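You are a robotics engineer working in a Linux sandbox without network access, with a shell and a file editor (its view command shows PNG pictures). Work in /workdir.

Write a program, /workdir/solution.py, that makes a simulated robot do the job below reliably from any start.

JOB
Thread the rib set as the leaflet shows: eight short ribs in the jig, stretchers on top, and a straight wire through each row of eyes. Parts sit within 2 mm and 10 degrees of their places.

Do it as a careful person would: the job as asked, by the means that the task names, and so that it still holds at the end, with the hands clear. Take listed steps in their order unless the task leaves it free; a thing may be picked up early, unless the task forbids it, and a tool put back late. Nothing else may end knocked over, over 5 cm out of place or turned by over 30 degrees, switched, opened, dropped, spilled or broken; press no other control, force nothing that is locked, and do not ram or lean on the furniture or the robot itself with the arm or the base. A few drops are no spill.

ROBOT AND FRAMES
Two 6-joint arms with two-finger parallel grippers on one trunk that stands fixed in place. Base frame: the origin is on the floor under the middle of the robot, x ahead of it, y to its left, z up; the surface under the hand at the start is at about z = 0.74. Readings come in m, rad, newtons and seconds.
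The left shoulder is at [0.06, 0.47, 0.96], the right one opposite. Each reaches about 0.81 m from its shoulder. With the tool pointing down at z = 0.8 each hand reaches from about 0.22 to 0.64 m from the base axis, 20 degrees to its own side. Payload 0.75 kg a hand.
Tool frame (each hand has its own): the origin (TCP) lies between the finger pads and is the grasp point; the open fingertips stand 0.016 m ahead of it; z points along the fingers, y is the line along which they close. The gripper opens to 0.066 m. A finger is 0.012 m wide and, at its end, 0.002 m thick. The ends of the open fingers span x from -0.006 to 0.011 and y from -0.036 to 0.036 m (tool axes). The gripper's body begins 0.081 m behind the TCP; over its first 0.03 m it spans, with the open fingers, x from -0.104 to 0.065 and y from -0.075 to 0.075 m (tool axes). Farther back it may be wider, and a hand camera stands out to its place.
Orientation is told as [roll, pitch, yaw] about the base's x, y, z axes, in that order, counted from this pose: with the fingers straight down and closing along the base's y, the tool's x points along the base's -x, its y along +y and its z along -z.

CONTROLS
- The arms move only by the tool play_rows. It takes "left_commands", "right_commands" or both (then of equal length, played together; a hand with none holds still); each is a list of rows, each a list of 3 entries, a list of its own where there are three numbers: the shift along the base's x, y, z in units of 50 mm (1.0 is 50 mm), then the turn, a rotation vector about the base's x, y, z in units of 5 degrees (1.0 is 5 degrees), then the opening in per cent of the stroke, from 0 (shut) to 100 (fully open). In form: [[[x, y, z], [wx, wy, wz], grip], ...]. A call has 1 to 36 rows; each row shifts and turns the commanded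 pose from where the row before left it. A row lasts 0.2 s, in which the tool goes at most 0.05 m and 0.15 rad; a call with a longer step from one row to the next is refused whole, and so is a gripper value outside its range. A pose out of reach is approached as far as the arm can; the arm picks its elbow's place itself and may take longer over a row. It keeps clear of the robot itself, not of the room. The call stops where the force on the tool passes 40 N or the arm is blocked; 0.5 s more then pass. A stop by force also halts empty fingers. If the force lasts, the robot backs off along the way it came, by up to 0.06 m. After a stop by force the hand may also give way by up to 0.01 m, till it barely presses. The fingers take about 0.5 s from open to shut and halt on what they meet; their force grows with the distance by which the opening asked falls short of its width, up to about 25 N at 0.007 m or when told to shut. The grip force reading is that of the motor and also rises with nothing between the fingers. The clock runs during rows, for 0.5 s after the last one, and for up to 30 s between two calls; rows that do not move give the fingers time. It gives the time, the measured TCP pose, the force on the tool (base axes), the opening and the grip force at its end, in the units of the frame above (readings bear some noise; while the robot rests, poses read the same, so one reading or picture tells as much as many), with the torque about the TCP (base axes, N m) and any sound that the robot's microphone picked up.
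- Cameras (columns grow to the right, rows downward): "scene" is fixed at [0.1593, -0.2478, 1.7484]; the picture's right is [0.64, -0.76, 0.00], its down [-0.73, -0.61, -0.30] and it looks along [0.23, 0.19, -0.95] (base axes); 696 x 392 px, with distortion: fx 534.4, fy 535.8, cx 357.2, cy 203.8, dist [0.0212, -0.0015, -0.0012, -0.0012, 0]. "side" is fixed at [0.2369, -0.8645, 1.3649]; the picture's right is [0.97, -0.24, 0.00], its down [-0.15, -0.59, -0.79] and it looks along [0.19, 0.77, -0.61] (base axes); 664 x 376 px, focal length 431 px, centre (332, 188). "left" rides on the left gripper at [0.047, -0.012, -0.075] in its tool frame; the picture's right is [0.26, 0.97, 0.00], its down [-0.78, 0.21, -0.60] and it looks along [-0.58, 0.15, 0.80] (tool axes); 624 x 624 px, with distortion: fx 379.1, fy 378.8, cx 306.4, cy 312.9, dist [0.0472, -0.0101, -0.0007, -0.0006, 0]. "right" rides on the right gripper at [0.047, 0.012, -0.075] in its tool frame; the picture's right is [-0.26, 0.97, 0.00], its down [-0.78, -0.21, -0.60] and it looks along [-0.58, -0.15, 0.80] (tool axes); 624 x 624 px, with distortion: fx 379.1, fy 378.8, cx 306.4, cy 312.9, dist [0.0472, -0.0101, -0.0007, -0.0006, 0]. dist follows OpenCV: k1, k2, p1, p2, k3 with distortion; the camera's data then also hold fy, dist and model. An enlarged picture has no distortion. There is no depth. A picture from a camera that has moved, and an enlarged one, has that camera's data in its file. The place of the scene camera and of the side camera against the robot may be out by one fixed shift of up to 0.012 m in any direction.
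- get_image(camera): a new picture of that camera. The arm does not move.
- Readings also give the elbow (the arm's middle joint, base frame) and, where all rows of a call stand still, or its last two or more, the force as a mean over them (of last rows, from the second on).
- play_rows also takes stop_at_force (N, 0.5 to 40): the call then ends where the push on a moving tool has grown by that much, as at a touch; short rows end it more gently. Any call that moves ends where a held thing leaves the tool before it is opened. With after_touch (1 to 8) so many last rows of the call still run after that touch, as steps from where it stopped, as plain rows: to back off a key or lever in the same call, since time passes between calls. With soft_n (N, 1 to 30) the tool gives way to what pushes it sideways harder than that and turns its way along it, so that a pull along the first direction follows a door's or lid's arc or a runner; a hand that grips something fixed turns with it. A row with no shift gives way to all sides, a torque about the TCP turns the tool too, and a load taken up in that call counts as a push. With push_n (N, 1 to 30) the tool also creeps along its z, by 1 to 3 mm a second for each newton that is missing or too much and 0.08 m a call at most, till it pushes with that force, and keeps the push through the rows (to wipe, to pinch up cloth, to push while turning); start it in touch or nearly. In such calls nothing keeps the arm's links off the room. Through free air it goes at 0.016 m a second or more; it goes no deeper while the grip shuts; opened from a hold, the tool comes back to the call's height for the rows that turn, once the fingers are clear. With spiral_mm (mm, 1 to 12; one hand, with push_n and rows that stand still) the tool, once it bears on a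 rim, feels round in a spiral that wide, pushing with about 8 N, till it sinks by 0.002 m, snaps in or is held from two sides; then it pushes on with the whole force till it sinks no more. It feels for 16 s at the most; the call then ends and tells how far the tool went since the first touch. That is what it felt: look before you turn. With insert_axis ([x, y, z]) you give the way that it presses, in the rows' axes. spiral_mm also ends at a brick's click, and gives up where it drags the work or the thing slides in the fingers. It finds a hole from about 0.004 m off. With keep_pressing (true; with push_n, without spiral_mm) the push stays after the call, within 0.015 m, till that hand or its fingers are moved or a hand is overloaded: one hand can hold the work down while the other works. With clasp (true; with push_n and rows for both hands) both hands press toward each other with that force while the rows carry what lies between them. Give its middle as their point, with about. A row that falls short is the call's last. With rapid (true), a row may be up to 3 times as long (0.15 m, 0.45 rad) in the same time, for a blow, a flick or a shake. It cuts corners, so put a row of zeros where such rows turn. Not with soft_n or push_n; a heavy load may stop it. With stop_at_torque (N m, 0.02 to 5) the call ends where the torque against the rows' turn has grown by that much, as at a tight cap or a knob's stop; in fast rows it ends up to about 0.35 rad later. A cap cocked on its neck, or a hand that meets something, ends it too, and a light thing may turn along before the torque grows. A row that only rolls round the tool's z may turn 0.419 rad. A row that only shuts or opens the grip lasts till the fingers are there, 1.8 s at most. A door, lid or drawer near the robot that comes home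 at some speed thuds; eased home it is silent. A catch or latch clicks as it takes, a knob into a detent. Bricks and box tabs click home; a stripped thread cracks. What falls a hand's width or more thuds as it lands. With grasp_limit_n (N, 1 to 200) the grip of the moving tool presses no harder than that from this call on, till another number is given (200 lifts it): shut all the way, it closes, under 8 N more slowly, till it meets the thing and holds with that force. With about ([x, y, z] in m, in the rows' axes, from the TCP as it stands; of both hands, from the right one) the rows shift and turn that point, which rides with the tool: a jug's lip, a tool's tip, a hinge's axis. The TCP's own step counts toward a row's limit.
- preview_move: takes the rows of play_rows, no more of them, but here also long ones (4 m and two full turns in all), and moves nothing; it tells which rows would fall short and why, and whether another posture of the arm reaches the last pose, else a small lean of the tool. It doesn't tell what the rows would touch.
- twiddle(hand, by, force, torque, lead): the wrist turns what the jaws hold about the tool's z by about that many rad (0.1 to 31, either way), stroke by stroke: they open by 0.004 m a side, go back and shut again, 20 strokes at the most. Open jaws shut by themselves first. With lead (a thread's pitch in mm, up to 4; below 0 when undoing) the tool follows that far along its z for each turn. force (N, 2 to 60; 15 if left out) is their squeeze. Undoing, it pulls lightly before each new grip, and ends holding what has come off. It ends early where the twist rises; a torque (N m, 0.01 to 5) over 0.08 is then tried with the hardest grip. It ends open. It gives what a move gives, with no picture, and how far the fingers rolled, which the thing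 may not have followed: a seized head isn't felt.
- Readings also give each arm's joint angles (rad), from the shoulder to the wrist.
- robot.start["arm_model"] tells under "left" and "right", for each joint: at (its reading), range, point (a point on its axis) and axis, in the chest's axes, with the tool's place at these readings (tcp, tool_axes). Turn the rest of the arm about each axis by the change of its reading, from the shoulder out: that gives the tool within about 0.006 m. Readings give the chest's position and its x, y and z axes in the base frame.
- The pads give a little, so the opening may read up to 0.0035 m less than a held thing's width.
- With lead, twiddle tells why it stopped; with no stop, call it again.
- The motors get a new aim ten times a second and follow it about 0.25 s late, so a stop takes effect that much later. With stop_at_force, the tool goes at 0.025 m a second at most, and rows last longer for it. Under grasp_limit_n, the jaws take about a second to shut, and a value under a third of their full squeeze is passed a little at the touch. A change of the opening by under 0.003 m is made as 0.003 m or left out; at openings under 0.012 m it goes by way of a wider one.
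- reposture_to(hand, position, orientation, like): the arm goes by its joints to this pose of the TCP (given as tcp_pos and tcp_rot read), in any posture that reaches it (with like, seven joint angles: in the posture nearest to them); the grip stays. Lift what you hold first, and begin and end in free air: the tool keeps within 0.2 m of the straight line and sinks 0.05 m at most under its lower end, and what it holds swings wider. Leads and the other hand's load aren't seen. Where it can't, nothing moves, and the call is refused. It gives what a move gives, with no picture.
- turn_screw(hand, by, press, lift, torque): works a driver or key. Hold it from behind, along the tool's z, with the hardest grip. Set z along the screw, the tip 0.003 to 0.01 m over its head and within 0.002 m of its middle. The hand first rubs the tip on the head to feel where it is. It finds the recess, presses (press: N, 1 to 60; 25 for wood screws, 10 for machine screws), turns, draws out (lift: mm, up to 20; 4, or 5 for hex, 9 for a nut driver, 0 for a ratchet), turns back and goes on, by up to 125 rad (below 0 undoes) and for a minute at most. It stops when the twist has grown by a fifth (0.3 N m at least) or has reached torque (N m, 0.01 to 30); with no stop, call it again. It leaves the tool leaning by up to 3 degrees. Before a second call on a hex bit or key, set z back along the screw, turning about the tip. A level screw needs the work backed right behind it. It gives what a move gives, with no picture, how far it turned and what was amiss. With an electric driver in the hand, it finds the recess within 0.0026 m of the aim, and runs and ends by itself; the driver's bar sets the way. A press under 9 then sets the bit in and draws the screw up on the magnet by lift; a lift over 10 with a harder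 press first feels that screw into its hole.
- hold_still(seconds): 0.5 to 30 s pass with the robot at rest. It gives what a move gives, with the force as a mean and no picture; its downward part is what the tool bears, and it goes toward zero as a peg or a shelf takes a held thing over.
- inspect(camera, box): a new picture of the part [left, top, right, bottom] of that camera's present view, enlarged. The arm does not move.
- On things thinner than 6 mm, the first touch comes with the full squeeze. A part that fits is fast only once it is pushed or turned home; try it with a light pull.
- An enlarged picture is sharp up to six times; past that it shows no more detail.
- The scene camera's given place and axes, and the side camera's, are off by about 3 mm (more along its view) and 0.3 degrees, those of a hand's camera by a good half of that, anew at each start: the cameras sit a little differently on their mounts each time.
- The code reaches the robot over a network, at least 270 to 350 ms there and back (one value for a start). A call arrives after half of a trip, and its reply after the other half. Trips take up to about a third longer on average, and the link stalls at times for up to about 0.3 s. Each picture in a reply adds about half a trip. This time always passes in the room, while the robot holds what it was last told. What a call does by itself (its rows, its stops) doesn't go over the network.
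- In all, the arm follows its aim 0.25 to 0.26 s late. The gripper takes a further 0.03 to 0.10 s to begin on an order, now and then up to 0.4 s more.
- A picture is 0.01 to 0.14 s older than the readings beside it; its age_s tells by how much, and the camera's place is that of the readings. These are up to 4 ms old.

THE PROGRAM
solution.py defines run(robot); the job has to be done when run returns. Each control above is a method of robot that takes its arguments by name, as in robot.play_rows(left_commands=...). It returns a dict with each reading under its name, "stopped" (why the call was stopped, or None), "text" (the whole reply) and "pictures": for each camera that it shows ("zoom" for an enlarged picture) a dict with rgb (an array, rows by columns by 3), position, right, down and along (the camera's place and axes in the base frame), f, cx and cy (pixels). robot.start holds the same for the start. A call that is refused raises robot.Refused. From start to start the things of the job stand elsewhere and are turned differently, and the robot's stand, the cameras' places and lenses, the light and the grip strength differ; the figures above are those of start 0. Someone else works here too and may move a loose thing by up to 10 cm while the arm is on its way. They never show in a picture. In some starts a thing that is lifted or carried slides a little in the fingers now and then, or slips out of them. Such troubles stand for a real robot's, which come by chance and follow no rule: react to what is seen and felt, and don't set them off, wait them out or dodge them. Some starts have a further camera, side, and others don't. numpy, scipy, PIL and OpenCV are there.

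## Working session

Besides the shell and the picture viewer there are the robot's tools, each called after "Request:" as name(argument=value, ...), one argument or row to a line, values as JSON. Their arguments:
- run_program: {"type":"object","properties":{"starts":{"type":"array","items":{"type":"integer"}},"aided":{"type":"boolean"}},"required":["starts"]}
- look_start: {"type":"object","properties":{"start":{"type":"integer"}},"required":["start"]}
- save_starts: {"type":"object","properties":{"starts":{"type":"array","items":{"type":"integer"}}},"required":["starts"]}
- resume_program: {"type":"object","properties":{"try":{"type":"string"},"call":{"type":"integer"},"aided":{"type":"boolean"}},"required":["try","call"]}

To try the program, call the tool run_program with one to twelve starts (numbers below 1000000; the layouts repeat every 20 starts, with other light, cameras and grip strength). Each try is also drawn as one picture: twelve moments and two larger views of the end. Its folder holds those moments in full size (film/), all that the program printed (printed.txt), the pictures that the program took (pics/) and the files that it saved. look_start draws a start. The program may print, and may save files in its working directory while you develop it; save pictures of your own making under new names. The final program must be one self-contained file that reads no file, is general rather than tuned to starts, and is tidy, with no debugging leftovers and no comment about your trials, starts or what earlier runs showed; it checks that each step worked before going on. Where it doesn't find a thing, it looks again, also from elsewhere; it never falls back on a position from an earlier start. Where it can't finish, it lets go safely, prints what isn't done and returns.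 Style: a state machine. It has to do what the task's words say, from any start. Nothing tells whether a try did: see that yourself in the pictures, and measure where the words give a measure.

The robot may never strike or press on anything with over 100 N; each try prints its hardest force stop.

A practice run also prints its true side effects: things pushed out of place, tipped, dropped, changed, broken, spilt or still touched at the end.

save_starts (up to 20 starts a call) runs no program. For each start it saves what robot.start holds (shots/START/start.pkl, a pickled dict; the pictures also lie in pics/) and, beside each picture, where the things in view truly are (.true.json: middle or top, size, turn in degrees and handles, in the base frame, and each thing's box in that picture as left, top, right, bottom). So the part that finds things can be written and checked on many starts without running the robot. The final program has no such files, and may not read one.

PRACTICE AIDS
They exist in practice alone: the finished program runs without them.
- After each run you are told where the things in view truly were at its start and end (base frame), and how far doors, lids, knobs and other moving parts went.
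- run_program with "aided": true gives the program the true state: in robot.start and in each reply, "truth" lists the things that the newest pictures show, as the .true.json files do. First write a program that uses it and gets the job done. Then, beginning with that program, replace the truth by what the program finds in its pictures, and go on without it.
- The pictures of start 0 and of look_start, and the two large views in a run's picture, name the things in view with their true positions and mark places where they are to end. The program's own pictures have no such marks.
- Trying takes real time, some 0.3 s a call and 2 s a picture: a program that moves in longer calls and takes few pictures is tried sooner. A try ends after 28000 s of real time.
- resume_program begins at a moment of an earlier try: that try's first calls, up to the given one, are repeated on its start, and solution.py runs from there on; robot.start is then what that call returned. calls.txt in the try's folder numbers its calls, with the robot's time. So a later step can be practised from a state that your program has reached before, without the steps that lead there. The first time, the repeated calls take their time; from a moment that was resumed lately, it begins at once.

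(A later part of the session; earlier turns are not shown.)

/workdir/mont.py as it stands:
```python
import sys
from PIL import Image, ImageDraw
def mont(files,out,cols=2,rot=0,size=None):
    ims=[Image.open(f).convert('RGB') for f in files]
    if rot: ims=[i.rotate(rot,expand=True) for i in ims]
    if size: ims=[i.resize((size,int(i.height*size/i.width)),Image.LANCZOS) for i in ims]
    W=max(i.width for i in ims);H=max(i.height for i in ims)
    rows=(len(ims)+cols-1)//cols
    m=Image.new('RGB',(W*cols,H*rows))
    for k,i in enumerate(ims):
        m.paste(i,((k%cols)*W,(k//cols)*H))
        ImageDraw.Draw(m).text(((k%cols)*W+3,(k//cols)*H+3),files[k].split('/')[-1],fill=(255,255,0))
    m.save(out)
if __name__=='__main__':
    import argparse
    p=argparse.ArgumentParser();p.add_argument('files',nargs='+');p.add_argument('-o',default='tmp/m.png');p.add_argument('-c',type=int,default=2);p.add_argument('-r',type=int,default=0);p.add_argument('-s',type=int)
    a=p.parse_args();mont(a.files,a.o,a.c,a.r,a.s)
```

Request:
run_program(
  starts=[12,13,14,15,16,17,18,19,20,21,22,23],
  aided=true,
)

```text
start 12: the program ran to its end; ended at 120 s after 46 calls; force stops 0; side effects: none; picture: runs/011_start12/film.png
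truly, at the start (base frame, m): threading jig middle [0.41, -0.115, 0.756], turned -90.0 degrees; short black rib middle [0.411, 0.232, 0.764], turned -88.0 degrees; short black rib middle [0.411, 0.208, 0.764], turned -88.0 degrees; short black rib middle [0.419, 0.184, 0.764], turned 92.0 degrees; short black rib middle [0.413, 0.16, 0.764], turned -88.0 degrees; short black rib middle [0.414, 0.136, 0.764], turned -88.0 degrees; short black rib middle [0.421, 0.112, 0.764], turned 92.0 degrees; short black rib middle [0.415, 0.088, 0.764], turned -88.0 degrees; short black rib middle [0.416, 0.064, 0.764], turned -88.0 degrees; straight wire middle [0.455, -0.405, 0.759], turned -126.0 degrees; straight wire middle [0.426, -0.384, 0.759], turned -126.0 degrees; long rib holder middle [0.417, 0.148, 0.754], turned -88.0 degrees; wire holder middle [0.441, -0.394, 0.75], turned -126.0 degrees
truly, at the end (base frame, m): threading jig middle [0.41, -0.115, 0.756], turned -90.0 degrees; short black rib middle [0.411, 0.232, 0.764], turned -88.0 degrees; short black rib middle [0.411, 0.208, 0.764], turned -88.0 degrees; short black rib middle [0.419, 0.184, 0.764], turned 92.0 degrees; short black rib middle [0.413, 0.16, 0.764], turned -88.0 degrees; short black rib middle [0.414, 0.136, 0.764], turned -88.0 degrees; short black rib middle [0.421, 0.112, 0.764], turned 92.0 degrees; short black rib middle [0.415, 0.088, 0.764], turned -88.0 degrees; short black rib middle [0.416, 0.064, 0.764], turned -88.0 degrees; straight wire middle [0.455, -0.405, 0.759], turned -126.0 degrees; straight wire middle [0.426, -0.384, 0.759], turned -126.0 degrees; wire holder middle [0.441, -0.394, 0.75], turned -126.0 degrees; long rib holder middle [0.417, 0.148, 0.754],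 turned -88.0 degrees
Setback: a rib is missing.
Setback: a rib is missing.
Setback: a rib is missing.
Setback: a rib is missing.
Setback: a rib is missing.
Setback: a rib is missing.
Setback: a rib is missing.
Setback: a rib is missing.
Setback: a rib is missing.
Setback: a rib is missing.
Setback: a rib is missing.
Not done: the rib for slot 1 from the left.
Not done: the rib for slot 2 from the left.
Not done: the rib for slot 3 from the left.
Not done: the rib for slot 4 from the left.
Not done: the rib for slot 5 from the left.
Not done: the rib for slot 6 from the left.
Not done: the rib for slot 7 from the left.
Not done: the rib for slot 8 from the left.
Not done: the wire through the top eyes.
Not done: the wire through the stretcher eyes.
calls 46 time 120.2 real 208

start 13: the program ran to its end; ended at 726 s after 304 calls; force stops 0; side effects: none; picture: runs/011_start13/film.png
truly, at the start (base frame, m): threading jig middle [0.41, -0.015, 0.756], turned -90.0 degrees; short black rib middle [0.408, 0.325, 0.764], turned -86.0 degrees; short black rib middle [0.409, 0.301, 0.764], turned -86.0 degrees; short black rib middle [0.417, 0.277, 0.764], turned 94.0 degrees; short black rib middle [0.412, 0.253, 0.764], turned -86.0 degrees; short black rib middle [0.414, 0.229, 0.764], turned -86.0 degrees; short black rib middle [0.422, 0.205, 0.764], turned 94.0 degrees; short black rib middle [0.417, 0.181, 0.764], turned -86.0 degrees; short black rib middle [0.418, 0.157, 0.764], turned -86.0 degrees; straight wire middle [0.426, -0.289, 0.759], turned -80.0 degrees; straight wire middle [0.391, -0.295, 0.759], turned -80.0 degrees; long rib holder middle [0.416, 0.241, 0.754], turned -86.0 degrees; wire holder middle [0.409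, -0.292, 0.75], turned -80.0 degrees; rib set leaflet middle [0.731, -0.082, 0.873], turned -96.0 degrees
truly, at the end (base frame, m): threading jig middle [0.41, -0.015, 0.756], turned -90.0 degrees; short black rib middle [0.407, -0.088, 0.768], turned -88.0 degrees; short black rib middle [0.406, 0.018, 0.765], turned -90.0 degrees; short black rib middle [0.406, 0.04, 0.765], turned -90.0 degrees; short black rib middle [0.407, -0.026, 0.765], turned -90.0 degrees; short black rib middle [0.406, 0.062, 0.765], turned -90.0 degrees; short black rib middle [0.407, -0.004, 0.765], turned -90.0 degrees; short black rib middle [0.407, -0.048, 0.765], turned -90.0 degrees; short black rib middle [0.407, -0.067, 0.768], turned -88.0 degrees; straight wire middle [0.546, -0.106, 0.766], turned -90.0 degrees; straight wire middle [0.391, -0.295, 0.759], turned -80.0 degrees; wire holder middle [0.409, -0.292, 0.75], turned -80.0 degrees; long rib holder middle [0.417, 0.24, 0.754], turned -87.0 degrees; red rosette middle [0.435, -0.825, 0.76], turned -90.0 degrees
Setback: the rib is not seated.
Setback: the wire has left its groove.
Setback: the wire has left its groove.
Setback: the wire has left its groove.
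Setback: the wire has left its groove.
Setback: the wire has left its groove.
Setback: the wire has left its groove.
Setback: the wire has left its groove.
Setback: the wire has left its groove.
Setback: the wire has left its groove.
Setback: the wire has left its groove.
Not done: the wire through the top eyes.
Not done: the wire through the stretcher eyes.
calls 304 time 725.8 real 1003

start 14: the program ran to its end; ended at 1200 s after 512 calls; force stops 0; side effects: none; picture: runs/011_start14/film.png
truly, at the start (base frame, m): threading jig middle [0.41, -0.115, 0.756], turned -90.0 degrees; short black rib middle [0.407, 0.229, 0.764], turned -90.0 degrees; short black rib middle [0.407, 0.205, 0.764], turned -90.0 degrees; short black rib middle [0.413, 0.181, 0.764], turned 90.0 degrees; short black rib middle [0.407, 0.157, 0.764], turned -90.0 degrees; short black rib middle [0.407, 0.133, 0.764], turned -90.0 degrees; short black rib middle [0.413, 0.109, 0.764], turned 90.0 degrees; short black rib middle [0.407, 0.085, 0.764], turned -90.0 degrees; short black rib middle [0.407, 0.061, 0.764], turned -90.0 degrees; straight wire middle [0.471, -0.403, 0.759], turned -80.0 degrees; straight wire middle [0.435, -0.409, 0.759], turned -80.0 degrees; long rib holder middle [0.41, 0.145, 0.754], turned -90.0 degrees; wire holder middle [0.453, -0.406, 0.75], turned -80.0 degrees; rib set leaflet middle [0.721, -0.167, 0.873], turned -91.0 degrees
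truly, at the end (base frame, m): threading jig middle [0.41, -0.115, 0.756], turned -90.0 degrees; short black rib middle [0.407, -0.126, 0.765], turned -90.0 degrees; short black rib middle [0.407, -0.038, 0.765], turned -90.0 degrees; short black rib middle [0.407, -0.17, 0.765], turned -90.0 degrees; short black rib middle [0.407, -0.082, 0.765], turned -90.0 degrees; short black rib middle [0.406, -0.06, 0.765], turned -90.0 degrees; short black rib middle [0.406, -0.104, 0.765], turned -90.0 degrees; short black rib middle [0.407, -0.192, 0.765], turned -90.0 degrees; short black rib middle [0.407, -0.148, 0.765], turned -90.0 degrees; straight wire middle [0.545, -0.117, 0.762], turned -90.0 degrees; straight wire middle [0.295, -0.116, 0.767], turned -90.0 degrees; wire holder middle [0.45, -0.407, 0.75], turned -80.0 degrees; long rib holder middle [0.41, 0.146, 0.754], turned -90.0 degrees
calls 512 time 1199.3 real 1659

start 15: the program ran to its end; ended at 1042 s after 438 calls; force stops 0; side effects: none; picture: runs/011_start15/film.png
truly, at the start (base frame, m): threading jig middle [0.46, -0.015, 0.756], turned -90.0 degrees; short black rib middle [0.457, 0.329, 0.764], turned -90.0 degrees; short black rib middle [0.457, 0.305, 0.764], turned -90.0 degrees; short black rib middle [0.463, 0.281, 0.764], turned 90.0 degrees; short black rib middle [0.457, 0.257, 0.764], turned -90.0 degrees; short black rib middle [0.457, 0.233, 0.764], turned -90.0 degrees; short black rib middle [0.463, 0.209, 0.764], turned 90.0 degrees; short black rib middle [0.457, 0.185, 0.764], turned -90.0 degrees; short black rib middle [0.457, 0.161, 0.764], turned -90.0 degrees; straight wire middle [0.486, -0.29, 0.759], turned -92.0 degrees; straight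 wire middle [0.45, -0.288, 0.759], turned -92.0 degrees; long rib holder middle [0.46, 0.245, 0.754], turned -90.0 degrees; wire holder middle [0.468, -0.289, 0.75], turned -92.0 degrees
truly, at the end (base frame, m): threading jig middle [0.46, -0.015, 0.756], turned -90.0 degrees; short black rib middle [0.457, -0.07, 0.765], turned -90.0 degrees; short black rib middle [0.457, -0.092, 0.765], turned -90.0 degrees; short black rib middle [0.457, 0.062, 0.765], turned -90.0 degrees; short black rib middle [0.457, 0.018, 0.765], turned -90.0 degrees; short black rib middle [0.457, -0.004, 0.765], turned -90.0 degrees; short black rib middle [0.457, 0.04, 0.765], turned -90.0 degrees; short black rib middle [0.457, -0.048, 0.765], turned -90.0 degrees; short black rib middle [0.457, -0.026, 0.765], turned -90.0 degrees; straight wire middle [0.345, -0.016, 0.767], turned 90.0 degrees; straight wire middle [0.595, -0.015, 0.762], turned 90.0 degrees; wire holder middle [0.466, -0.289, 0.75], turned -92.0 degrees; long rib holder middle [0.46, 0.246, 0.754], turned -90.0 degrees
Setback: the rib is not seated.
Setback: the rib is not where it was.
Setback: the rib is not where it was.
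Setback: the rib is not where it was.
Setback: the rib is not where it was.
Setback: the rib is not where it was.
Setback: the rib is not where it was.
Setback: the rib is not where it was.
Setback: the rib is not seated.
calls 438 time 1041.5 real 1470

start 16: the program ran to its end; ended at 661 s after 298 calls; force stops 0; side effects: none; picture: runs/011_start16/film.png
truly, at the start (base frame, m): threading jig middle [0.41, -0.015, 0.756], turned -90.0 degrees; short black rib middle [0.407, 0.329, 0.764], turned -90.0 degrees; short black rib middle [0.407, 0.305, 0.764], turned -90.0 degrees; short black rib middle [0.413, 0.281, 0.764], turned 90.0 degrees; short black rib middle [0.407, 0.257, 0.764], turned -90.0 degrees; short black rib middle [0.407, 0.233, 0.764], turned -90.0 degrees; short black rib middle [0.413, 0.209, 0.764], turned 90.0 degrees; short black rib middle [0.407, 0.185, 0.764], turned -90.0 degrees; short black rib middle [0.407, 0.161, 0.764], turned -90.0 degrees; straight wire middle [0.446, -0.349, 0.759], turned -111.0 degrees; straight wire middle [0.412, -0.336, 0.759], turned -111.0 degrees; long rib holder middle [0.41, 0.245, 0.754], turned -90.0 degrees; wire holder middle [0.429, -0.343, 0.75], turned -111.0 degrees; red cloth middle [0.743, 0.395, 0.761], its own corners [[0.693, 0.501, 0.755], [0.747, 0.432, 0.741], [0.676, 0.246, 0.741], [0.781, 0.447, 0.741]], 27% lying open; rib set leaflet middle [0.737, 0.01, 0.873], turned -85.0 degrees
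truly, at the end (base frame, m): threading jig middle [0.41, -0.015, 0.756], turned -90.0 degrees; short black rib middle [0.407, -0.004, 0.765], turned -90.0 degrees; short black rib middle [0.407, 0.04, 0.765], turned -90.0 degrees; short black rib middle [0.407, -0.092, 0.765], turned -90.0 degrees; short black rib middle [0.407, 0.018, 0.765], turned -90.0 degrees; short black rib middle [0.407, -0.026, 0.765], turned -90.0 degrees; short black rib middle [0.406, 0.062, 0.765], turned -90.0 degrees; short black rib middle [0.407, -0.07, 0.765], turned -90.0 degrees; short black rib middle [0.407, -0.048, 0.765], turned -90.0 degrees; straight wire middle [0.295, -0.016, 0.767], turned 90.0 degrees; straight wire middle [0.545, -0.016, 0.762], turned 90.0 degrees; wire holder middle [0.428, -0.343, 0.75], turned -111.0 degrees; long rib holder middle [0.41, 0.246, 0.754], turned -90.0 degrees; red rosette middle [0.435, -0.825, 0.76], turned -90.0 degrees
Setback: the rib is not seated.
calls 298 time 660.4 real 1066

start 17: the program ran to its end; ended at 119 s after 46 calls; force stops 0; side effects: none; picture: runs/011_start17/film.png
truly, at the start (base frame, m): threading jig middle [0.41, -0.115, 0.756], turned -90.0 degrees; short black rib middle [0.407, 0.229, 0.764], turned -90.0 degrees; short black rib middle [0.407, 0.205, 0.764], turned -90.0 degrees; short black rib middle [0.413, 0.181, 0.764], turned 90.0 degrees; short black rib middle [0.407, 0.157, 0.764], turned -90.0 degrees; short black rib middle [0.407, 0.133, 0.764], turned -90.0 degrees; short black rib middle [0.413, 0.109, 0.764], turned 90.0 degrees; short black rib middle [0.407, 0.085, 0.764], turned -90.0 degrees; short black rib middle [0.407, 0.061, 0.764],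 turned -90.0 degrees; straight wire middle [0.427, -0.397, 0.759], turned -90.0 degrees; straight wire middle [0.391, -0.397, 0.759], turned -90.0 degrees; long rib holder middle [0.41, 0.145, 0.754], turned -90.0 degrees; wire holder middle [0.409, -0.397, 0.75], turned -90.0 degrees
truly, at the end (base frame, m): threading jig middle [0.41, -0.115, 0.756], turned -90.0 degrees; short black rib middle [0.407, 0.229, 0.764], turned -90.0 degrees; short black rib middle [0.407, 0.205, 0.764], turned -90.0 degrees; short black rib middle [0.413, 0.181, 0.764], turned 90.0 degrees; short black rib middle [0.407, 0.157, 0.764], turned -90.0 degrees; short black rib middle [0.407, 0.133, 0.764], turned -90.0 degrees; short black rib middle [0.413, 0.109, 0.764], turned 90.0 degrees; short black rib middle [0.407, 0.085, 0.764], turned -90.0 degrees; short black rib middle [0.407, 0.061, 0.764], turned -90.0 degrees; straight wire middle [0.427, -0.397, 0.759], turned -90.0 degrees; straight wire middle [0.391, -0.397, 0.759], turned -90.0 degrees; wire holder middle [0.409, -0.397, 0.75], turned -90.0 degrees; long rib holder middle [0.41, 0.145, 0.754], turned -90.0 degrees
Setback: a rib is missing.
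Setback: a rib is missing.
Setback: a rib is missing.
Setback: a rib is missing.
Setback: a rib is missing.
Setback: a rib is missing.
Setback: a rib is missing.
Setback: a rib is missing.
Setback: a rib is missing.
Setback: a rib is missing.
Setback: a rib is missing.
Not done: the rib for slot 1 from the left.
Not done: the rib for slot 2 from the left.
Not done: the rib for slot 3 from the left.
Not done: the rib for slot 4 from the left.
Not done: the rib for slot 5 from the left.
Not done: the rib for slot 6 from the left.
Not done: the rib for slot 7 from the left.
Not done: the rib for slot 8 from the left.
Not done: the wire through the top eyes.
Not done: the wire through the stretcher eyes.
calls 46 time 118.4 real 207

start 18: the program ran to its end; ended at 570 s after 258 calls; force stops 0; side effects: none; picture: runs/011_start18/film.png
truly, at the start (base frame, m): threading jig middle [0.41, 0.035, 0.756], turned -90.0 degrees; short black rib middle [0.409, 0.378, 0.764], turned -89.0 degrees; short black rib middle [0.409, 0.354, 0.764], turned -89.0 degrees; short black rib middle [0.417, 0.33, 0.764], turned 91.0 degrees; short black rib middle [0.41, 0.306, 0.764], turned -89.0 degrees; short black rib middle [0.411, 0.282, 0.764], turned -89.0 degrees; short black rib middle [0.418, 0.258, 0.764], turned 91.0 degrees; short black rib middle [0.412, 0.234, 0.764], turned -89.0 degrees; short black rib middle [0.413, 0.21, 0.764], turned -89.0 degrees; straight wire middle [0.437, -0.251, 0.759], turned -88.0 degrees; straight wire middle [0.401, -0.252, 0.759], turned -88.0 degrees; long rib holder middle [0.414, 0.294, 0.754], turned -89.0 degrees; wire holder middle [0.419, -0.252, 0.75], turned -88.0 degrees
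truly, at the end (base frame, m): threading jig middle [0.41, 0.035, 0.756], turned -90.0 degrees; short black rib middle [0.406, 0.09, 0.765], turned -90.0 degrees; short black rib middle [0.406, 0.068, 0.765], turned -90.0 degrees; short black rib middle [0.406, 0.024, 0.765], turned -90.0 degrees; short black rib middle [0.407, 0.002, 0.765], turned -90.0 degrees; short black rib middle [0.406, 0.112, 0.765], turned -90.0 degrees; short black rib middle [0.407, 0.046, 0.765], turned -90.0 degrees; short black rib middle [0.407, -0.042, 0.765], turned -90.0 degrees; short black rib middle [0.407, -0.02, 0.765], turned -90.0 degrees; straight wire middle [0.545, 0.035, 0.762], turned -90.0 degrees; straight wire middle [0.295, 0.035, 0.767], turned 90.0 degrees; long rib holder middle [0.414, 0.295, 0.754], turned -89.0 degrees; wire holder middle [0.416, -0.252, 0.75], turned -88.0 degrees; red rosette middle [0.435, -0.775, 0.76], turned -90.0 degrees; square blue handle middle [0.435, -0.835, 0.777], turned -90.0 degrees
calls 258 time 569.5 real 930

start 19: the program ran to its end; ended at 742 s after 301 calls; force stops 0; side effects: none; picture: runs/011_start19/film.png
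truly, at the start (base frame, m): threading jig middle [0.46, 0.035, 0.756], turned -90.0 degrees; short black rib middle [0.457, 0.379, 0.764], turned -90.0 degrees; short black rib middle [0.457, 0.355, 0.764], turned -90.0 degrees; short black rib middle [0.463, 0.331, 0.764], turned 90.0 degrees; short black rib middle [0.457, 0.307, 0.764], turned -90.0 degrees; short black rib middle [0.457, 0.283, 0.764], turned -90.0 degrees; short black rib middle [0.463, 0.259, 0.764], turned 90.0 degrees; short black rib middle [0.457, 0.235, 0.764], turned -90.0 degrees; short black rib middle [0.457, 0.211, 0.764], turned -90.0 degrees; straight wire middle [0.494, -0.265, 0.759], turned -86.0 degrees; straight wire middle [0.459, -0.268, 0.759], turned -86.0 degrees; long rib holder middle [0.46, 0.295, 0.754], turned -90.0 degrees; wire holder middle [0.476, -0.267, 0.75], turned -86.0 degrees
truly, at the end (base frame, m): threading jig middle [0.46, 0.035, 0.756], turned -90.0 degrees; short black rib middle [0.457, 0.068, 0.765], turned -90.0 degrees; short black rib middle [0.457, 0.046, 0.765], turned -90.0 degrees; short black rib middle [0.457, 0.112, 0.765], turned -90.0 degrees; short black rib middle [0.457, 0.024, 0.765], turned -90.0 degrees; short black rib middle [0.457, 0.002, 0.765], turned -90.0 degrees; short black rib middle [0.456, 0.09, 0.765], turned -90.0 degrees; short black rib middle [0.457, -0.042, 0.765], turned -90.0 degrees; short black rib middle [0.456, -0.02, 0.765], turned -90.0 degrees; straight wire middle [0.595, -0.055, 0.763], turned -92.0 degrees; straight wire middle [0.458, -0.268, 0.759], turned -86.0 degrees; long rib holder middle [0.46, 0.295, 0.754], turned -91.0 degrees; wire holder middle [0.475, -0.267, 0.75], turned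 -86.0 degrees; red rosette middle [0.485, -0.775, 0.76], turned -90.0 degrees
Setback: the wire catches.
Setback: the wire has left its groove.
Setback: the wire has left its groove.
Setback: the wire has left its groove.
Setback: the wire has left its groove.
Setback: the wire has left its groove.
Setback: the wire has left its groove.
Setback: the wire has left its groove.
Setback: the wire has left its groove.
Setback: the wire has left its groove.
Setback: the wire has left its groove.
Not done: the wire through the top eyes.
Not done: the wire through the stretcher eyes.
calls 301 time 742.1 real 1049

start 20: the program ran to its end; ended at 116 s after 46 calls; force stops 0; side effects: none; picture: runs/011_start20/film.png
truly, at the start (base frame, m): threading jig middle [0.41, -0.115, 0.756], turned -90.0 degrees; short black rib middle [0.407, 0.229, 0.764], turned -90.0 degrees; short black rib middle [0.407, 0.205, 0.764], turned -90.0 degrees; short black rib middle [0.413, 0.181, 0.764], turned 90.0 degrees; short black rib middle [0.407, 0.157, 0.764], turned -90.0 degrees; short black rib middle [0.407, 0.133, 0.764], turned -90.0 degrees; short black rib middle [0.413, 0.109, 0.764], turned 90.0 degrees; short black rib middle [0.407, 0.085, 0.764], turned -90.0 degrees; short black rib middle [0.407, 0.061, 0.764], turned -90.0 degrees; straight wire middle [0.401, -0.405, 0.759], turned -110.0 degrees; straight wire middle [0.367, -0.392, 0.759], turned -110.0 degrees; long rib holder middle [0.41, 0.145, 0.754], turned -90.0 degrees; wire holder middle [0.384, -0.399, 0.75], turned -110.0 degrees
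truly, at the end (base frame, m): threading jig middle [0.41, -0.115, 0.756], turned -90.0 degrees; short black rib middle [0.407, 0.229, 0.764], turned -90.0 degrees; short black rib middle [0.407, 0.205, 0.764], turned -90.0 degrees; short black rib middle [0.413, 0.181, 0.764], turned 90.0 degrees; short black rib middle [0.407, 0.157, 0.764], turned -90.0 degrees; short black rib middle [0.407, 0.133, 0.764], turned -90.0 degrees; short black rib middle [0.413, 0.109, 0.764], turned 90.0 degrees; short black rib middle [0.407, 0.085, 0.764], turned -90.0 degrees; short black rib middle [0.407, 0.061, 0.764], turned -90.0 degrees; straight wire middle [0.401, -0.405, 0.759], turned -110.0 degrees; straight wire middle [0.367, -0.392, 0.759], turned -110.0 degrees; wire holder middle [0.384, -0.399, 0.75], turned -110.0 degrees; long rib holder middle [0.41, 0.145, 0.754], turned -90.0 degrees
Setback: a rib is missing.
Setback: a rib is missing.
Setback: a rib is missing.
Setback: a rib is missing.
Setback: a rib is missing.
Setback: a rib is missing.
Setback: a rib is missing.
Setback: a rib is missing.
Setback: a rib is missing.
Setback: a rib is missing.
Setback: a rib is missing.
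Not done: the rib for slot 1 from the left.
Not done: the rib for slot 2 from the left.
Not done: the rib for slot 3 from the left.
Not done: the rib for slot 4 from the left.
Not done: the rib for slot 5 from the left.
Not done: the rib for slot 6 from the left.
Not done: the rib for slot 7 from the left.
Not done: the rib for slot 8 from the left.
Not done: the wire through the top eyes.
Not done: the wire through the stretcher eyes.
calls 46 time 115.8 real 213

start 21: the program ran to its end; ended at 626 s after 267 calls; force stops 0; side effects: none; picture: runs/011_start21/film.png
truly, at the start (base frame, m): threading jig middle [0.41, -0.015, 0.756], turned -90.0 degrees; short black rib middle [0.407, 0.329, 0.764], turned -90.0 degrees; short black rib middle [0.407, 0.305, 0.764], turned -90.0 degrees; short black rib middle [0.413, 0.281, 0.764], turned 90.0 degrees; short black rib middle [0.407, 0.257, 0.764], turned -90.0 degrees; short black rib middle [0.407, 0.233, 0.764], turned -90.0 degrees; short black rib middle [0.413, 0.209, 0.764], turned 90.0 degrees; short black rib middle [0.407, 0.185, 0.764], turned -90.0 degrees; short black rib middle [0.407, 0.161, 0.764], turned -90.0 degrees; straight wire middle [0.433, -0.326, 0.759], turned -74.0 degrees; straight wire middle [0.398, -0.335, 0.759], turned -74.0 degrees; long rib holder middle [0.41, 0.245, 0.754], turned -90.0 degrees; wire holder middle [0.415, -0.33, 0.75], turned -74.0 degrees
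truly, at the end (base frame, m): threading jig middle [0.41, -0.015, 0.756], turned -90.0 degrees; short black rib middle [0.407, 0.018, 0.765], turned -90.0 degrees; short black rib middle [0.407, 0.062, 0.765], turned -90.0 degrees; short black rib middle [0.407, -0.092, 0.765], turned -90.0 degrees; short black rib middle [0.407, -0.004, 0.765], turned -90.0 degrees; short black rib middle [0.407, -0.026, 0.765], turned -90.0 degrees; short black rib middle [0.406, 0.04, 0.765], turned -90.0 degrees; short black rib middle [0.407, -0.048, 0.765], turned -90.0 degrees; short black rib middle [0.407, -0.07, 0.765], turned -90.0 degrees; straight wire middle [0.545, -0.016, 0.762], turned -90.0 degrees; straight wire middle [0.295, -0.015, 0.767], turned -90.0 degrees; wire holder middle [0.41, -0.332, 0.75], turned -75.0 degrees; long rib holder middle [0.41, 0.247, 0.754], turned -90.0 degrees; red rosette middle [0.435, -0.825, 0.76], turned -90.0 degrees
calls 267 time 625.9 real 967

start 22: the program ran to its end; ended at 256 s after 108 calls; force stops 0; side effects: none; picture: runs/011_start22/film.png
truly, at the start (base frame, m): threading jig middle [0.51, 0.035, 0.756], turned -90.0 degrees; short black rib middle [0.507, 0.379, 0.764], turned -90.0 degrees; short black rib middle [0.507, 0.355, 0.764], turned -90.0 degrees; short black rib middle [0.513, 0.331, 0.764], turned 90.0 degrees; short black rib middle [0.507, 0.307, 0.764], turned -90.0 degrees; short black rib middle [0.507, 0.283, 0.764], turned -90.0 degrees; short black rib middle [0.513, 0.259, 0.764], turned 90.0 degrees; short black rib middle [0.507, 0.235, 0.764], turned -90.0 degrees; short black rib middle [0.507, 0.211, 0.764], turned -90.0 degrees; straight wire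 middle [0.566, -0.255, 0.759], turned -72.0 degrees; straight wire middle [0.532, -0.267, 0.759], turned -72.0 degrees; long rib holder middle [0.51, 0.295, 0.754], turned -90.0 degrees; wire holder middle [0.549, -0.261, 0.75], turned -72.0 degrees
truly, at the end (base frame, m): threading jig middle [0.51, 0.035, 0.756], turned -90.0 degrees; short black rib middle [0.507, 0.377, 0.764], turned -90.0 degrees; short black rib middle [0.507, 0.352, 0.764], turned -90.0 degrees; short black rib middle [0.507, 0.09, 0.765], turned -90.0 degrees; short black rib middle [0.507, 0.068, 0.765], turned 90.0 degrees; short black rib middle [0.507, 0.28, 0.764], turned -90.0 degrees; short black rib middle [0.507, 0.112, 0.765], turned -90.0 degrees; short black rib middle [0.506, 0.232, 0.764], turned -90.0 degrees; short black rib middle [0.506, 0.208, 0.764], turned -90.0 degrees; straight wire middle [0.566, -0.255, 0.759], turned -72.0 degrees; straight wire middle [0.532, -0.267, 0.759], turned -72.0 degrees; long rib holder middle [0.51, 0.293, 0.754], turned -90.0 degrees; wire holder middle [0.549, -0.261, 0.75], turned -72.0 degrees
Setback: the rib is not seated.
Setback: no arm can bring a rib to the next slot.
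Setback: no arm can bring a rib to the next slot.
Setback: no arm can bring a rib to the next slot.
Setback: no arm can bring a rib to the next slot.
Setback: no arm can bring a rib to the next slot.
Setback: no arm can bring a rib to the next slot.
Setback: no arm can bring a rib to the next slot.
Setback: no arm can bring a rib to the next slot.
Setback: no arm can bring a rib to the next slot.
Setback: no arm can bring a rib to the next slot.
Not done: the rib for slot 3 from the left.
Not done: the rib for slot 4 from the left.
Not done: the rib for slot 5 from the left.
Not done: the rib for slot 6 from the left.
Not done: the rib for slot 7 from the left.
Not done: the rib for slot 8 from the left.
Not done: the wire through the top eyes.
Not done: the wire through the stretcher eyes.
calls 108 time 255.8 real 408

start 23: the program ran to its end; ended at 622 s after 285 calls; force stops 0; side effects: none; picture: runs/011_start23/film.png
truly, at the start (base frame, m): threading jig middle [0.41, 0.035, 0.756], turned -90.0 degrees; short black rib middle [0.406, 0.379, 0.764], turned -90.0 degrees; short black rib middle [0.406, 0.355, 0.764], turned -90.0 degrees; short black rib middle [0.413, 0.331, 0.764], turned 90.0 degrees; short black rib middle [0.406, 0.307, 0.764], turned -90.0 degrees; short black rib middle [0.406, 0.283, 0.764], turned -90.0 degrees; short black rib middle [0.413, 0.259, 0.764], turned 90.0 degrees; short black rib middle [0.407, 0.235, 0.764], turned -90.0 degrees; short black rib middle [0.407, 0.211, 0.764], turned -90.0 degrees; straight wire middle [0.423, -0.251, 0.759], turned -113.0 degrees; straight wire middle [0.39, -0.237, 0.759], turned -113.0 degrees; long rib holder middle [0.41, 0.295, 0.754], turned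 -90.0 degrees; wire holder middle [0.407, -0.244, 0.75], turned -113.0 degrees; rib set leaflet middle [0.714, 0.034, 0.873], turned -82.0 degrees; red cloth middle [0.743, 0.445, 0.761], its own corners [[0.692, 0.551, 0.755], [0.747, 0.482, 0.741], [0.676, 0.297, 0.741], [0.78, 0.497, 0.741]], 27% lying open
truly, at the end (base frame, m): threading jig middle [0.41, 0.035, 0.756], turned -90.0 degrees; short black rib middle [0.407, 0.046, 0.765], turned -90.0 degrees; short black rib middle [0.407, 0.024, 0.765], turned -90.0 degrees; short black rib middle [0.407, 0.068, 0.765], turned -90.0 degrees; short black rib middle [0.407, 0.002, 0.765], turned -90.0 degrees; short black rib middle [0.406, 0.112, 0.765], turned -90.0 degrees; short black rib middle [0.406, 0.09, 0.765], turned -90.0 degrees; short black rib middle [0.407, -0.042, 0.765], turned -90.0 degrees; short black rib middle [0.407, -0.02, 0.765], turned -90.0 degrees; straight wire middle [0.295, 0.034, 0.767], turned 90.0 degrees; straight wire middle [0.545, 0.034, 0.762], turned 90.0 degrees; long rib holder middle [0.41, 0.292, 0.754], turned -90.0 degrees; wire holder middle [0.406, -0.243, 0.75], turned -113.0 degrees
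calls 285 time 622.2 real 997
```

```bash
cd /workdir; for s in 12 17 20; do echo == $s; grep -v TRUTH runs/011_start$s/log.txt | head -75 | cut -c1-170 | grep -v "part rib"; done 2>&1 | head -120; ls runs/011_start12 | head -20
```

```text
== 12
   0    0.0 STATE calibrate slot None [] real 0
   0    0.0   fit 4 n 109 share 0.87 weak 0.74 [0.43 1.17 0.97 |-0.2 -1.0 1.3] sd [0.05 0.04 0.13 |1.9 1.7 1.1]
   0    0.0   fit 4 n 110 share 0.84 weak 0.63 [2.61 1.59 -3.00 |-0.6 2.1 -2.5] sd [0.04 0.04 0.13 |1.9 1.7 1.1]
   0    0.0   PLACE jig True (array([ 398., -116.]), np.float64(0.0))
   0    0.0   PLACE rib holder True (array([406., 144.]), np.float64(0.0))
   0    0.0   PLACE wire holder True (array([ 430., -392.]), np.float64(55.0))
   0    0.0 STATE survey slot None [] real 3
   1    5.7   rows r 14 w 66.0 ff 0.0 F [2.6, 1.0, 0.6] 
   1    5.7   travel r at [ 290. -471.  960.] miss [0.10 -1.30 0.10 |2.0 -2.0 2.0] q [-0.   -0.37  2.29 -0.    1.22 -0.  ]
   2   12.2   rows l 28 w 66.0 ff 0.0 F [2.9, -3.1, -0.8] 
   2   12.2   travel l at [385. 264. 898.] miss [0.03 -0.12 0.75 |-3.9 0.7 -1.9] q [-0.47  0.06  2.11 -0.3   0.69  2.36]
   3   12.2   fit 53 n 164 share 0.90 weak 0.79 [4.66 3.62 -0.35 |15.6 -33.5 -69.2] sd [0.08 0.11 0.13 |2.3 1.6 1.0]
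   3   12.2   sight rib holder ok
   3   12.2   fit RIB n 86 share 0.69 weak 0.35 [-0.00 0.10 -0.03 |-2.3 -0.7 -1.3] sd [1.00 0.21 0.45 |14.8 2.8 1.6]
   3   12.2   fit RIB n 83 share 0.49 weak 0.36 [0.00 -0.06 0.02 |0.4 -0.5 0.9] sd [1.00 0.21 0.46 |15.0 2.8 1.7]
   3   12.2   ALONG False [-0.   84.1  20.67]
   3   12.2   fit RIB n 104 share 0.70 weak 0.50 [-0.00 0.15 -0.08 |-6.4 -0.8 -1.2] sd [1.00 0.25 0.43 |14.8 2.6 1.6]
   3   12.2   fit RIB n 103 share 0.51 weak 0.38 [0.00 -0.17 -0.07 |-1.9 0.5 -0.8] sd [1.00 0.25 0.43 |14.9 2.6 1.7]
   3   12.2   ALONG False [-0.   60.15 20.62]
   3   12.2   fit RIB n 111 share 0.51 weak 0.47 [-0.00 0.23 -0.17 |0.7 -1.0 -1.5] sd [1.00 0.29 0.41 |15.0 2.5 1.8]
   3   12.2   fit RIB n 108 share 0.53 weak 0.47 [0.00 -0.24 -0.24 |6.4 1.0 -1.6] sd [1.00 0.29 0.41 |14.5 2.5 1.8]
   3   12.2   fitting -115.3 -0.2
   3   12.2   ALONG True [ 0.2  36.24 20.46]
   3   12.2   fit RIB n 111 share 0.69 weak 0.63 [0.00 0.30 -0.32 |-9.3 -1.9 -2.1] sd [1.00 0.32 0.39 |14.6 2.4 2.0]
   3   12.2   fit RIB n 111 share 0.51 weak 0.45 [-0.00 -0.31 -0.29 |-1.3 1.5 -1.8] sd [1.00 0.32 0.39 |15.0 2.4 2.0]
   3   12.2   ALONG False [ 0.   12.3  20.38]
   3   12.2   fit RIB n 84 share 0.70 weak 0.65 [0.00 0.34 -0.34 |3.0 -1.1 -1.2] sd [1.00 0.35 0.37 |14.7 2.3 2.2]
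   3   12.2   fit RIB n 123 share 0.48 weak 0.37 [-0.00 -0.32 -0.29 |-4.9 1.0 -1.1] sd [1.00 0.35 0.37 |14.7 2.3 2.2]
   3   12.2   ALONG False [  0.   -11.66  20.36]
   3   12.2   fit RIB n 92 share 0.54 weak 0.41 [-0.00 0.53 -0.57 |2.9 -1.9 -1.9] sd [1.00 0.37 0.35 |14.7 2.2 2.3]
   3   12.2   fit RIB n 115 share 0.75 weak 0.71 [-0.00 -0.48 -0.53 |-3.7 2.8 -2.7] sd [1.00 0.37 0.35 |13.6 2.2 2.3]
   3   12.2   fitting 0 0.1
   3   12.2   ALONG True [ -0.1  -35.52  20.17]
   3   12.2   fit RIB n 121 share 0.80 weak 0.80 [0.00 0.41 -0.55 |-2.9 -1.3 -1.2] sd [1.00 0.38 0.33 |14.1 2.0 2.3]
   3   12.2   fit RIB n 129 share 0.55 weak 0.45 [-0.00 -0.43 -0.56 |3.5 1.6 -1.4] sd [1.00 0.38 0.33 |14.7 2.1 2.4]
   3   12.2   fitting 0 -0.1
   3   12.2   ALONG True [ -0.1  -59.59  20.15]
   3   12.2   fit RIB n 61 share 0.92 weak 0.92 [-0.00 0.33 -0.46 |-4.2 -1.6 -1.2] sd [1.00 0.40 0.31 |14.5 2.0 2.5]
   3   12.2   fit RIB n 75 share 0.54 weak 0.43 [-0.00 -0.31 -0.41 |0.4 0.9 -0.7] sd [1.00 0.40 0.32 |15.0 2.1 2.5]
   3   12.2   ALONG False [ -0.   -83.67  20.24]
   4   16.8   rows l 11 w 66.0 ff 0.0 F [-3.6, 4.3, 0.9] 
   4   16.8   travel l at [380.   6. 899.] miss [-0.01 -1.95 1.16 |8.7 -0.2 2.1] q [-0.96  0.56  1.34 -0.01  0.88  1.7 ]
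   5   16.8   fit 98 n 370 share 0.80 weak 0.60 [-0.84 2.73 -2.78 |12.1 5.3 -68.5] sd [0.08 0.08 0.07 |1.3 1.0 0.9]
   5   16.8   sight jig ok
   5   16.8   fit RIB n 105 share 0.03 weak 0.00 [0.00 -0.01 0.77 |0.3 6.6 0.0] sd [1.00 0.20 1.69 |29.2 14.3 1.0]
   5   16.8   fit RIB n 97 share 0.00 weak 0.00 [0.00 -0.01 -0.77 |0.0 5.0 -0.0] sd [1.00 0.20 1.89 |30.0 17.2 1.0]
   5   16.8   ALONG False [ 0.   76.99 22.22]
   5   16.8   fit RIB n 113 share 0.06 weak 0.00 [-0.00 -0.02 1.53 |-0.3 -2.4 -0.0] sd [1.00 0.20 1.16 |28.9 11.8 1.0]
   5   16.8   fit RIB n 103 share 0.02 weak 0.00 [0.00 -0.01 -1.33 |0.1 3.9 -0.0] sd [1.00 0.20 1.32 |30.0 17.3 1.0]
   5   16.8   ALONG False [-0.   54.98 22.98]
   5   16.8   fit RIB n 114 share 0.08 weak 0.06 [-0.00 0.01 -0.50 |0.6 -9.4 -0.0] sd [1.00 0.20 0.44 |29.5 3.5 1.0]
   5   16.8   fit RIB n 108 share 0.08 weak 0.05 [0.00 -0.02 -1.65 |1.4 18.4 -0.1] sd [1.00 0.20 0.47 |28.5 3.8 1.0]
   5   16.8   ALONG False [-0.   33.02 19.8 ]
== 17
   0    0.0 STATE calibrate slot None [] real 0
   0    0.0   fit 4 n 108 share 0.92 weak 0.81 [-0.84 0.74 2.58 |0.9 0.4 -0.4] sd [0.05 0.04 0.13 |1.9 1.6 1.2]
   0    0.0   fit 4 n 109 share 0.83 weak 0.69 [3.33 -0.21 -1.39 |-2.2 -0.8 0.5] sd [0.04 0.04 0.12 |1.9 1.7 1.1]
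   0    0.0   PLACE jig True (array([ 402., -112.]), np.float64(0.0))
   0    0.0   PLACE rib holder True (array([406., 144.]), np.float64(0.0))
   0    0.0   PLACE wire holder True (array([ 406., -396.]), np.float64(-90.0))
   0    0.0 STATE survey slot None [] real 4
   1    5.8   rows r 14 w 66.0 ff 0.1 F [3.1, 1.3, 0.8] 
   1    5.8   travel r at [ 291. -470.  959.] miss [-0.60 0.10 0.60 |-0.0 2.0 2.0] q [ 0.   -0.36  2.28  0.    1.22  0.  ]
   2   12.2   rows l 28 w 66.0 ff 0.0 F [2.8, -2.8, -0.3] 
   2   12.2   travel l at [386. 264. 898.] miss [1.33 1.20 -0.34 |0.1 3.2 -3.1] q [-0.47  0.06  2.11 -0.29  0.69  2.34]
   3   12.2   fit 53 n 175 share 0.89 weak 0.80 [7.68 -1.16 4.06 |-14.9 -21.6 -2.2] sd [0.08 0.10 0.12 |2.2 1.6 0.9]
   3   12.2   sight rib holder ok
   3   12.2   fit RIB n 101 share 0.71 weak 0.45 [-0.00 0.10 -0.03 |-4.1 -0.5 -0.9] sd [1.00 0.21 0.46 |14.9 2.8 1.4]
   3   12.2   fit RIB n 95 share 0.53 weak 0.36 [0.00 -0.07 0.03 |0.4 -0.4 0.6] sd [1.00 0.21 0.46 |15.0 2.8 1.5]
   3   12.2   ALONG False [-0.   84.1  20.67]
   3   12.2   fit RIB n 102 share 0.70 weak 0.51 [-0.00 0.15 -0.09 |-6.6 -0.8 -1.2] sd [1.00 0.25 0.44 |14.8 2.7 1.6]
   3   12.2   fit RIB n 101 share 0.51 weak 0.37 [0.00 -0.16 -0.07 |-2.1 0.4 -0.7] sd [1.00 0.25 0.44 |14.8 2.7 1.7]
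   3   12.2   ALONG False [-0.   60.15 20.61]
   3   12.2   fit RIB n 109 share 0.51 weak 0.48 [-0.00 0.22 -0.16 |1.3 -0.9 -1.4] sd [1.00 0.28 0.42 |15.0 2.5 1.8]
   3   12.2   fit RIB n 106 share 0.51 weak 0.44 [0.00 -0.24 -0.24 |6.8 1.0 -1.7] sd [1.00 0.28 0.42 |14.7 2.5 1.8]
   3   12.2   ALONG False [-0.   36.22 20.54]
   3   12.2   fit RIB n 107 share 0.63 weak 0.60 [0.00 0.28 -0.32 |-8.2 -1.5 -1.6] sd [1.00 0.31 0.40 |14.6 2.4 1.9]
   3   12.2   fit RIB n 116 share 0.54 weak 0.49 [-0.00 -0.29 -0.26 |-1.7 1.3 -1.6] sd [1.00 0.32 0.39 |14.8 2.4 2.0]
   3   12.2   ALONG False [ 0.   12.28 20.38]
   3   12.2   fit RIB n 84 share 0.69 weak 0.61 [0.00 0.30 -0.31 |2.4 -0.7 -0.9] sd [1.00 0.34 0.37 |14.9 2.3 2.1]
   3   12.2   fit RIB n 119 share 0.48 weak 0.43 [-0.00 -0.33 -0.35 |-4.4 0.9 -1.0] sd [1.00 0.34 0.37 |14.9 2.3 2.1]
   3   12.2   ALONG False [  0.   -11.7   20.39]
   3   12.2   fit RIB n 71 share 0.55 weak 0.47 [-0.00 0.59 -0.59 |5.0 -0.8 -0.8] sd [1.00 0.37 0.35 |14.8 2.2 2.3]
   3   12.2   fit RIB n 93 share 0.66 weak 0.65 [0.00 -0.56 -0.57 |-7.4 2.2 -2.1] sd [1.00 0.37 0.35 |14.2 2.2 2.3]
   3   12.2   fitting 0 0.1
   3   12.2   ALONG True [ -0.1  -35.44  20.13]
   3   12.2   fit RIB n 114 share 0.74 weak 0.68 [0.00 0.38 -0.52 |-5.8 -0.6 -0.6] sd [1.00 0.38 0.33 |14.2 2.1 2.3]
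   3   12.2   fit RIB n 130 share 0.54 weak 0.46 [-0.00 -0.36 -0.46 |1.3 1.3 -1.2] sd [1.00 0.38 0.33 |14.4 2.1 2.3]
   3   12.2   ALONG False [  0.   -59.62  20.18]
   3   12.2   fit RIB n 49 share 0.94 weak 0.91 [-0.00 0.26 -0.37 |-4.4 -1.6 -1.2] sd [1.00 0.40 0.32 |14.7 2.1 2.4]
   3   12.2   fit RIB n 74 share 0.51 weak 0.39 [0.00 -0.23 -0.29 |-0.3 1.0 -0.8] sd [1.00 0.40 0.32 |15.0 2.1 2.5]
   3   12.2   ALONG False [ -0.   -83.74  20.33]
   4   16.8   rows l 11 w 66.0 ff 0.0 F [-2.6, 5.3, 0.2] 
   4   16.8   travel l at [380.   9. 898.] miss [-0.63 -4.03 0.21 |5.5 -3.2 6.7] q [-0.95  0.55  1.37 -0.05  0.86  1.7 ]
   5   16.8   fit 98 n 384 share 0.76 weak 0.59 [3.16 1.09 -2.64 |6.6 1.8 -17.5] sd [0.08 0.08 0.07 |1.3 1.0 0.9]
   5   16.8   sight jig ok
   5   16.8   fit RIB n 99 share 0.04 weak 0.00 [0.00 -0.01 1.02 |-2.0 6.0 0.0] sd [1.00 0.20 1.62 |28.9 14.3 1.0]
   5   16.8   fit RIB n 99 share 0.01 weak 0.00 [0.00 0.03 2.32 |0.2 -17.0 0.1] sd [1.00 0.20 1.74 |30.0 15.4 1.0]
   5   16.8   ALONG False [ 0.   76.99 22.47]
   5   16.8   fit RIB n 107 share 0.06 weak 0.00 [-0.00 -0.01 1.09 |-0.7 2.6 0.0] sd [1.00 0.20 1.13 |29.2 12.0 1.0]
   5   16.8   fit RIB n 100 share 0.03 weak 0.00 [-0.00 -0.01 -0.94 |-0.1 -2.3 0.0] sd [1.00 0.20 1.33 |30.0 14.6 1.0]
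   5   16.8   ALONG False [-0.   54.99 22.54]
   5   16.8   fit RIB n 110 share 0.06 weak 0.05 [-0.00 0.03 -3.17 |1.9 36.2 0.1] sd [1.00 0.20 0.44 |29.5 3.7 1.0]
   5   16.8   fit RIB n 110 share 0.08 weak 0.06 [-0.00 0.03 2.95 |0.9 -30.0 0.1] sd [1.00 0.20 0.39 |29.4 3.1 1.0]
   5   16.8   fitting -115.3 7.9
   5   16.8   ALONG True [-7.9  32.97 24.64]
   5   16.8   fit RIB n 111 share 0.10 weak 0.10 [0.00 -0.01 1.59 |0.9 6.3 0.0] sd [1.00 0.20 0.35 |29.3 2.6 1.0]
== 20
   0    0.0 STATE calibrate slot None [] real 0
   0    0.0   fit 4 n 110 share 0.87 weak 0.68 [0.80 -0.38 0.42 |1.6 -0.7 0.1] sd [0.04 0.04 0.13 |1.9 1.7 1.1]
   0    0.0   fit 4 n 110 share 0.85 weak 0.69 [0.90 1.83 0.95 |-1.8 -1.0 -3.6] sd [0.04 0.04 0.13 |2.0 1.7 1.1]
   0    0.0   PLACE jig True (array([ 402., -120.]), np.float64(-2.5))
   0    0.0   PLACE rib holder True (array([402., 144.]), np.float64(0.0))
   0    0.0   PLACE wire holder True (array([ 374., -404.]), np.float64(70.0))
   0    0.0 STATE survey slot None [] real 4
   1    5.6   rows r 13 w 66.0 ff 0.0 F [2.3, 1.6, 0.2] 
   1    5.6   travel r at [ 291. -470.  960.] miss [-1.30 0.30 0.40 |-2.0 4.0 -3.0] q [-0.   -0.36  2.28  0.    1.23 -0.  ]
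   2   12.0   rows l 28 w 66.0 ff 0.1 F [3.9, -2.6, -0.5] 
   2   12.0   travel l at [382. 266. 899.] miss [1.40 0.85 0.52 |-3.9 0.5 4.4] q [-0.47  0.05  2.12 -0.3   0.69  2.36]
calls.pkl
calls.txt
film
film.png
log.txt
o0000_l.jpg
o0000_r.jpg
o0003_l.jpg
o0005_l.jpg
o0007_l.jpg
o0009_l.jpg
o0011_l.jpg
o0013_l.jpg
o0015_l.jpg
o0017_l.jpg
o0019_l.jpg
o0021_l.jpg
o0023_l.jpg
o0025_l.jpg
o0027_l.jpg
```

```bash
cd /workdir; ls runs/011_start12/pics | head -8; python3 mont.py runs/011_start12/o0003_l.jpg runs/011_start12/o0005_l.jpg -c 2 -s 800 -o tmp/m.png; cat dv.py replay.py
```

```text
000_left.json
000_left.png
000_right.json
000_right.png
000_scene.json
000_scene.png
000_side.json
000_side.png
import sys;sys.path.insert(0,'/workdir/src')
import main
from main import *
import pickle,json,time,glob,os
np.set_printoptions(precision=2,suppress=True,linewidth=190)
def loadpic(path):
    d=json.load(open(path+'.json')); d['rgb']=cv2.imread(path+'.png')[:,:,::-1].copy(); return d
def overlay(view,fits,k=1):
    im=cv2.resize(view.rgb,None,fx=k,fy=k,interpolation=cv2.INTER_CUBIC);im=np.clip(255*(im/255.)**.7,0,255).astype(np.uint8)
    for f in fits:
        if not f.count: continue
        n=0
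        for part,frame in f.found:
            w=f.weights[n:n+len(part)];n+=len(part)
            if part.view is not view: continue
            for (u,v),ww in zip(view.project(apply(frame@f.pose,part.points)),w): cv2.circle(im,(int((u+.5)*k*16-8),int((v+.5)*k*16-8)),18,(0,255,0) if ww>.3 else (255,0,0),-1,cv2.LINE_AA,4)
    return im
def save(name,ims,cols=2):
    h=max(i.shape[0] for i in ims);w=max(i.shape[1] for i in ims);rows=-(-len(ims)//cols)
    m=np.zeros((rows*h,cols*w,3),np.uint8)
    for k,i in enumerate(ims): m[k//cols*h:k//cols*h+i.shape[0],k%cols*w:k%cols*w+i.shape[1]]=i
    cv2.imwrite(name,m[:,:,::-1])
FITS=[]
_init=Fit.__init__
def init(self,*a,**k): _init(self,*a,**k);FITS.append(self)
Fit.__init__=init
"""Offline replay of a recorded try with that try's own solution.py; returns module and events."""
import sys,os,glob,pickle,json,importlib.util,cv2,numpy as np
def loadpic(path):
    d=json.load(open(path+'.json')); d['rgb']=cv2.imread(path+'.png')[:,:,::-1].copy(); return d
class End(BaseException): pass
class Fake:
    class Refused(Exception): pass
    def __init__(s,run):
        s.dir=f'/workdir/runs/{run}'; s.start,s.calls=pickle.load(open(s.dir+'/calls.pkl','rb')); s.n=0
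        files=sorted(f[:-4] for f in glob.glob(s.dir+'/pics/*.png'))
        files.sort(key=lambda f:int(os.path.basename(f).split('_')[0]))
        s.start=dict(s.start,pictures={f.split('_')[-1]:loadpic(f) for f in files if os.path.basename(f).startswith('000_')})
        s.files=[f for f in files if not os.path.basename(f).startswith('000_')]
        s.picof={}; k=0
        for n,(fn,_,rep) in enumerate(s.calls,1):
            if rep.get('pictures'): s.picof[n]=s.files[k] if k<len(s.files) else None; k+=1
    def __getattr__(s,name):
        def call(**k):
            if s.n>=len(s.calls): raise End()
            fn,kk,rep=s.calls[s.n]; s.n+=1
            if fn!=name: print('diverged at',s.n,fn,name); raise End()
            if rep.get('pictures'): rep=dict(rep,pictures={c:loadpic(s.picof[s.n]) for c in rep['pictures']})
            return rep
        return call
def module(path):
    spec=importlib.util.spec_from_file_location('m',path); m=importlib.util.module_from_spec(spec); spec.loader.exec_module(m); return m
```

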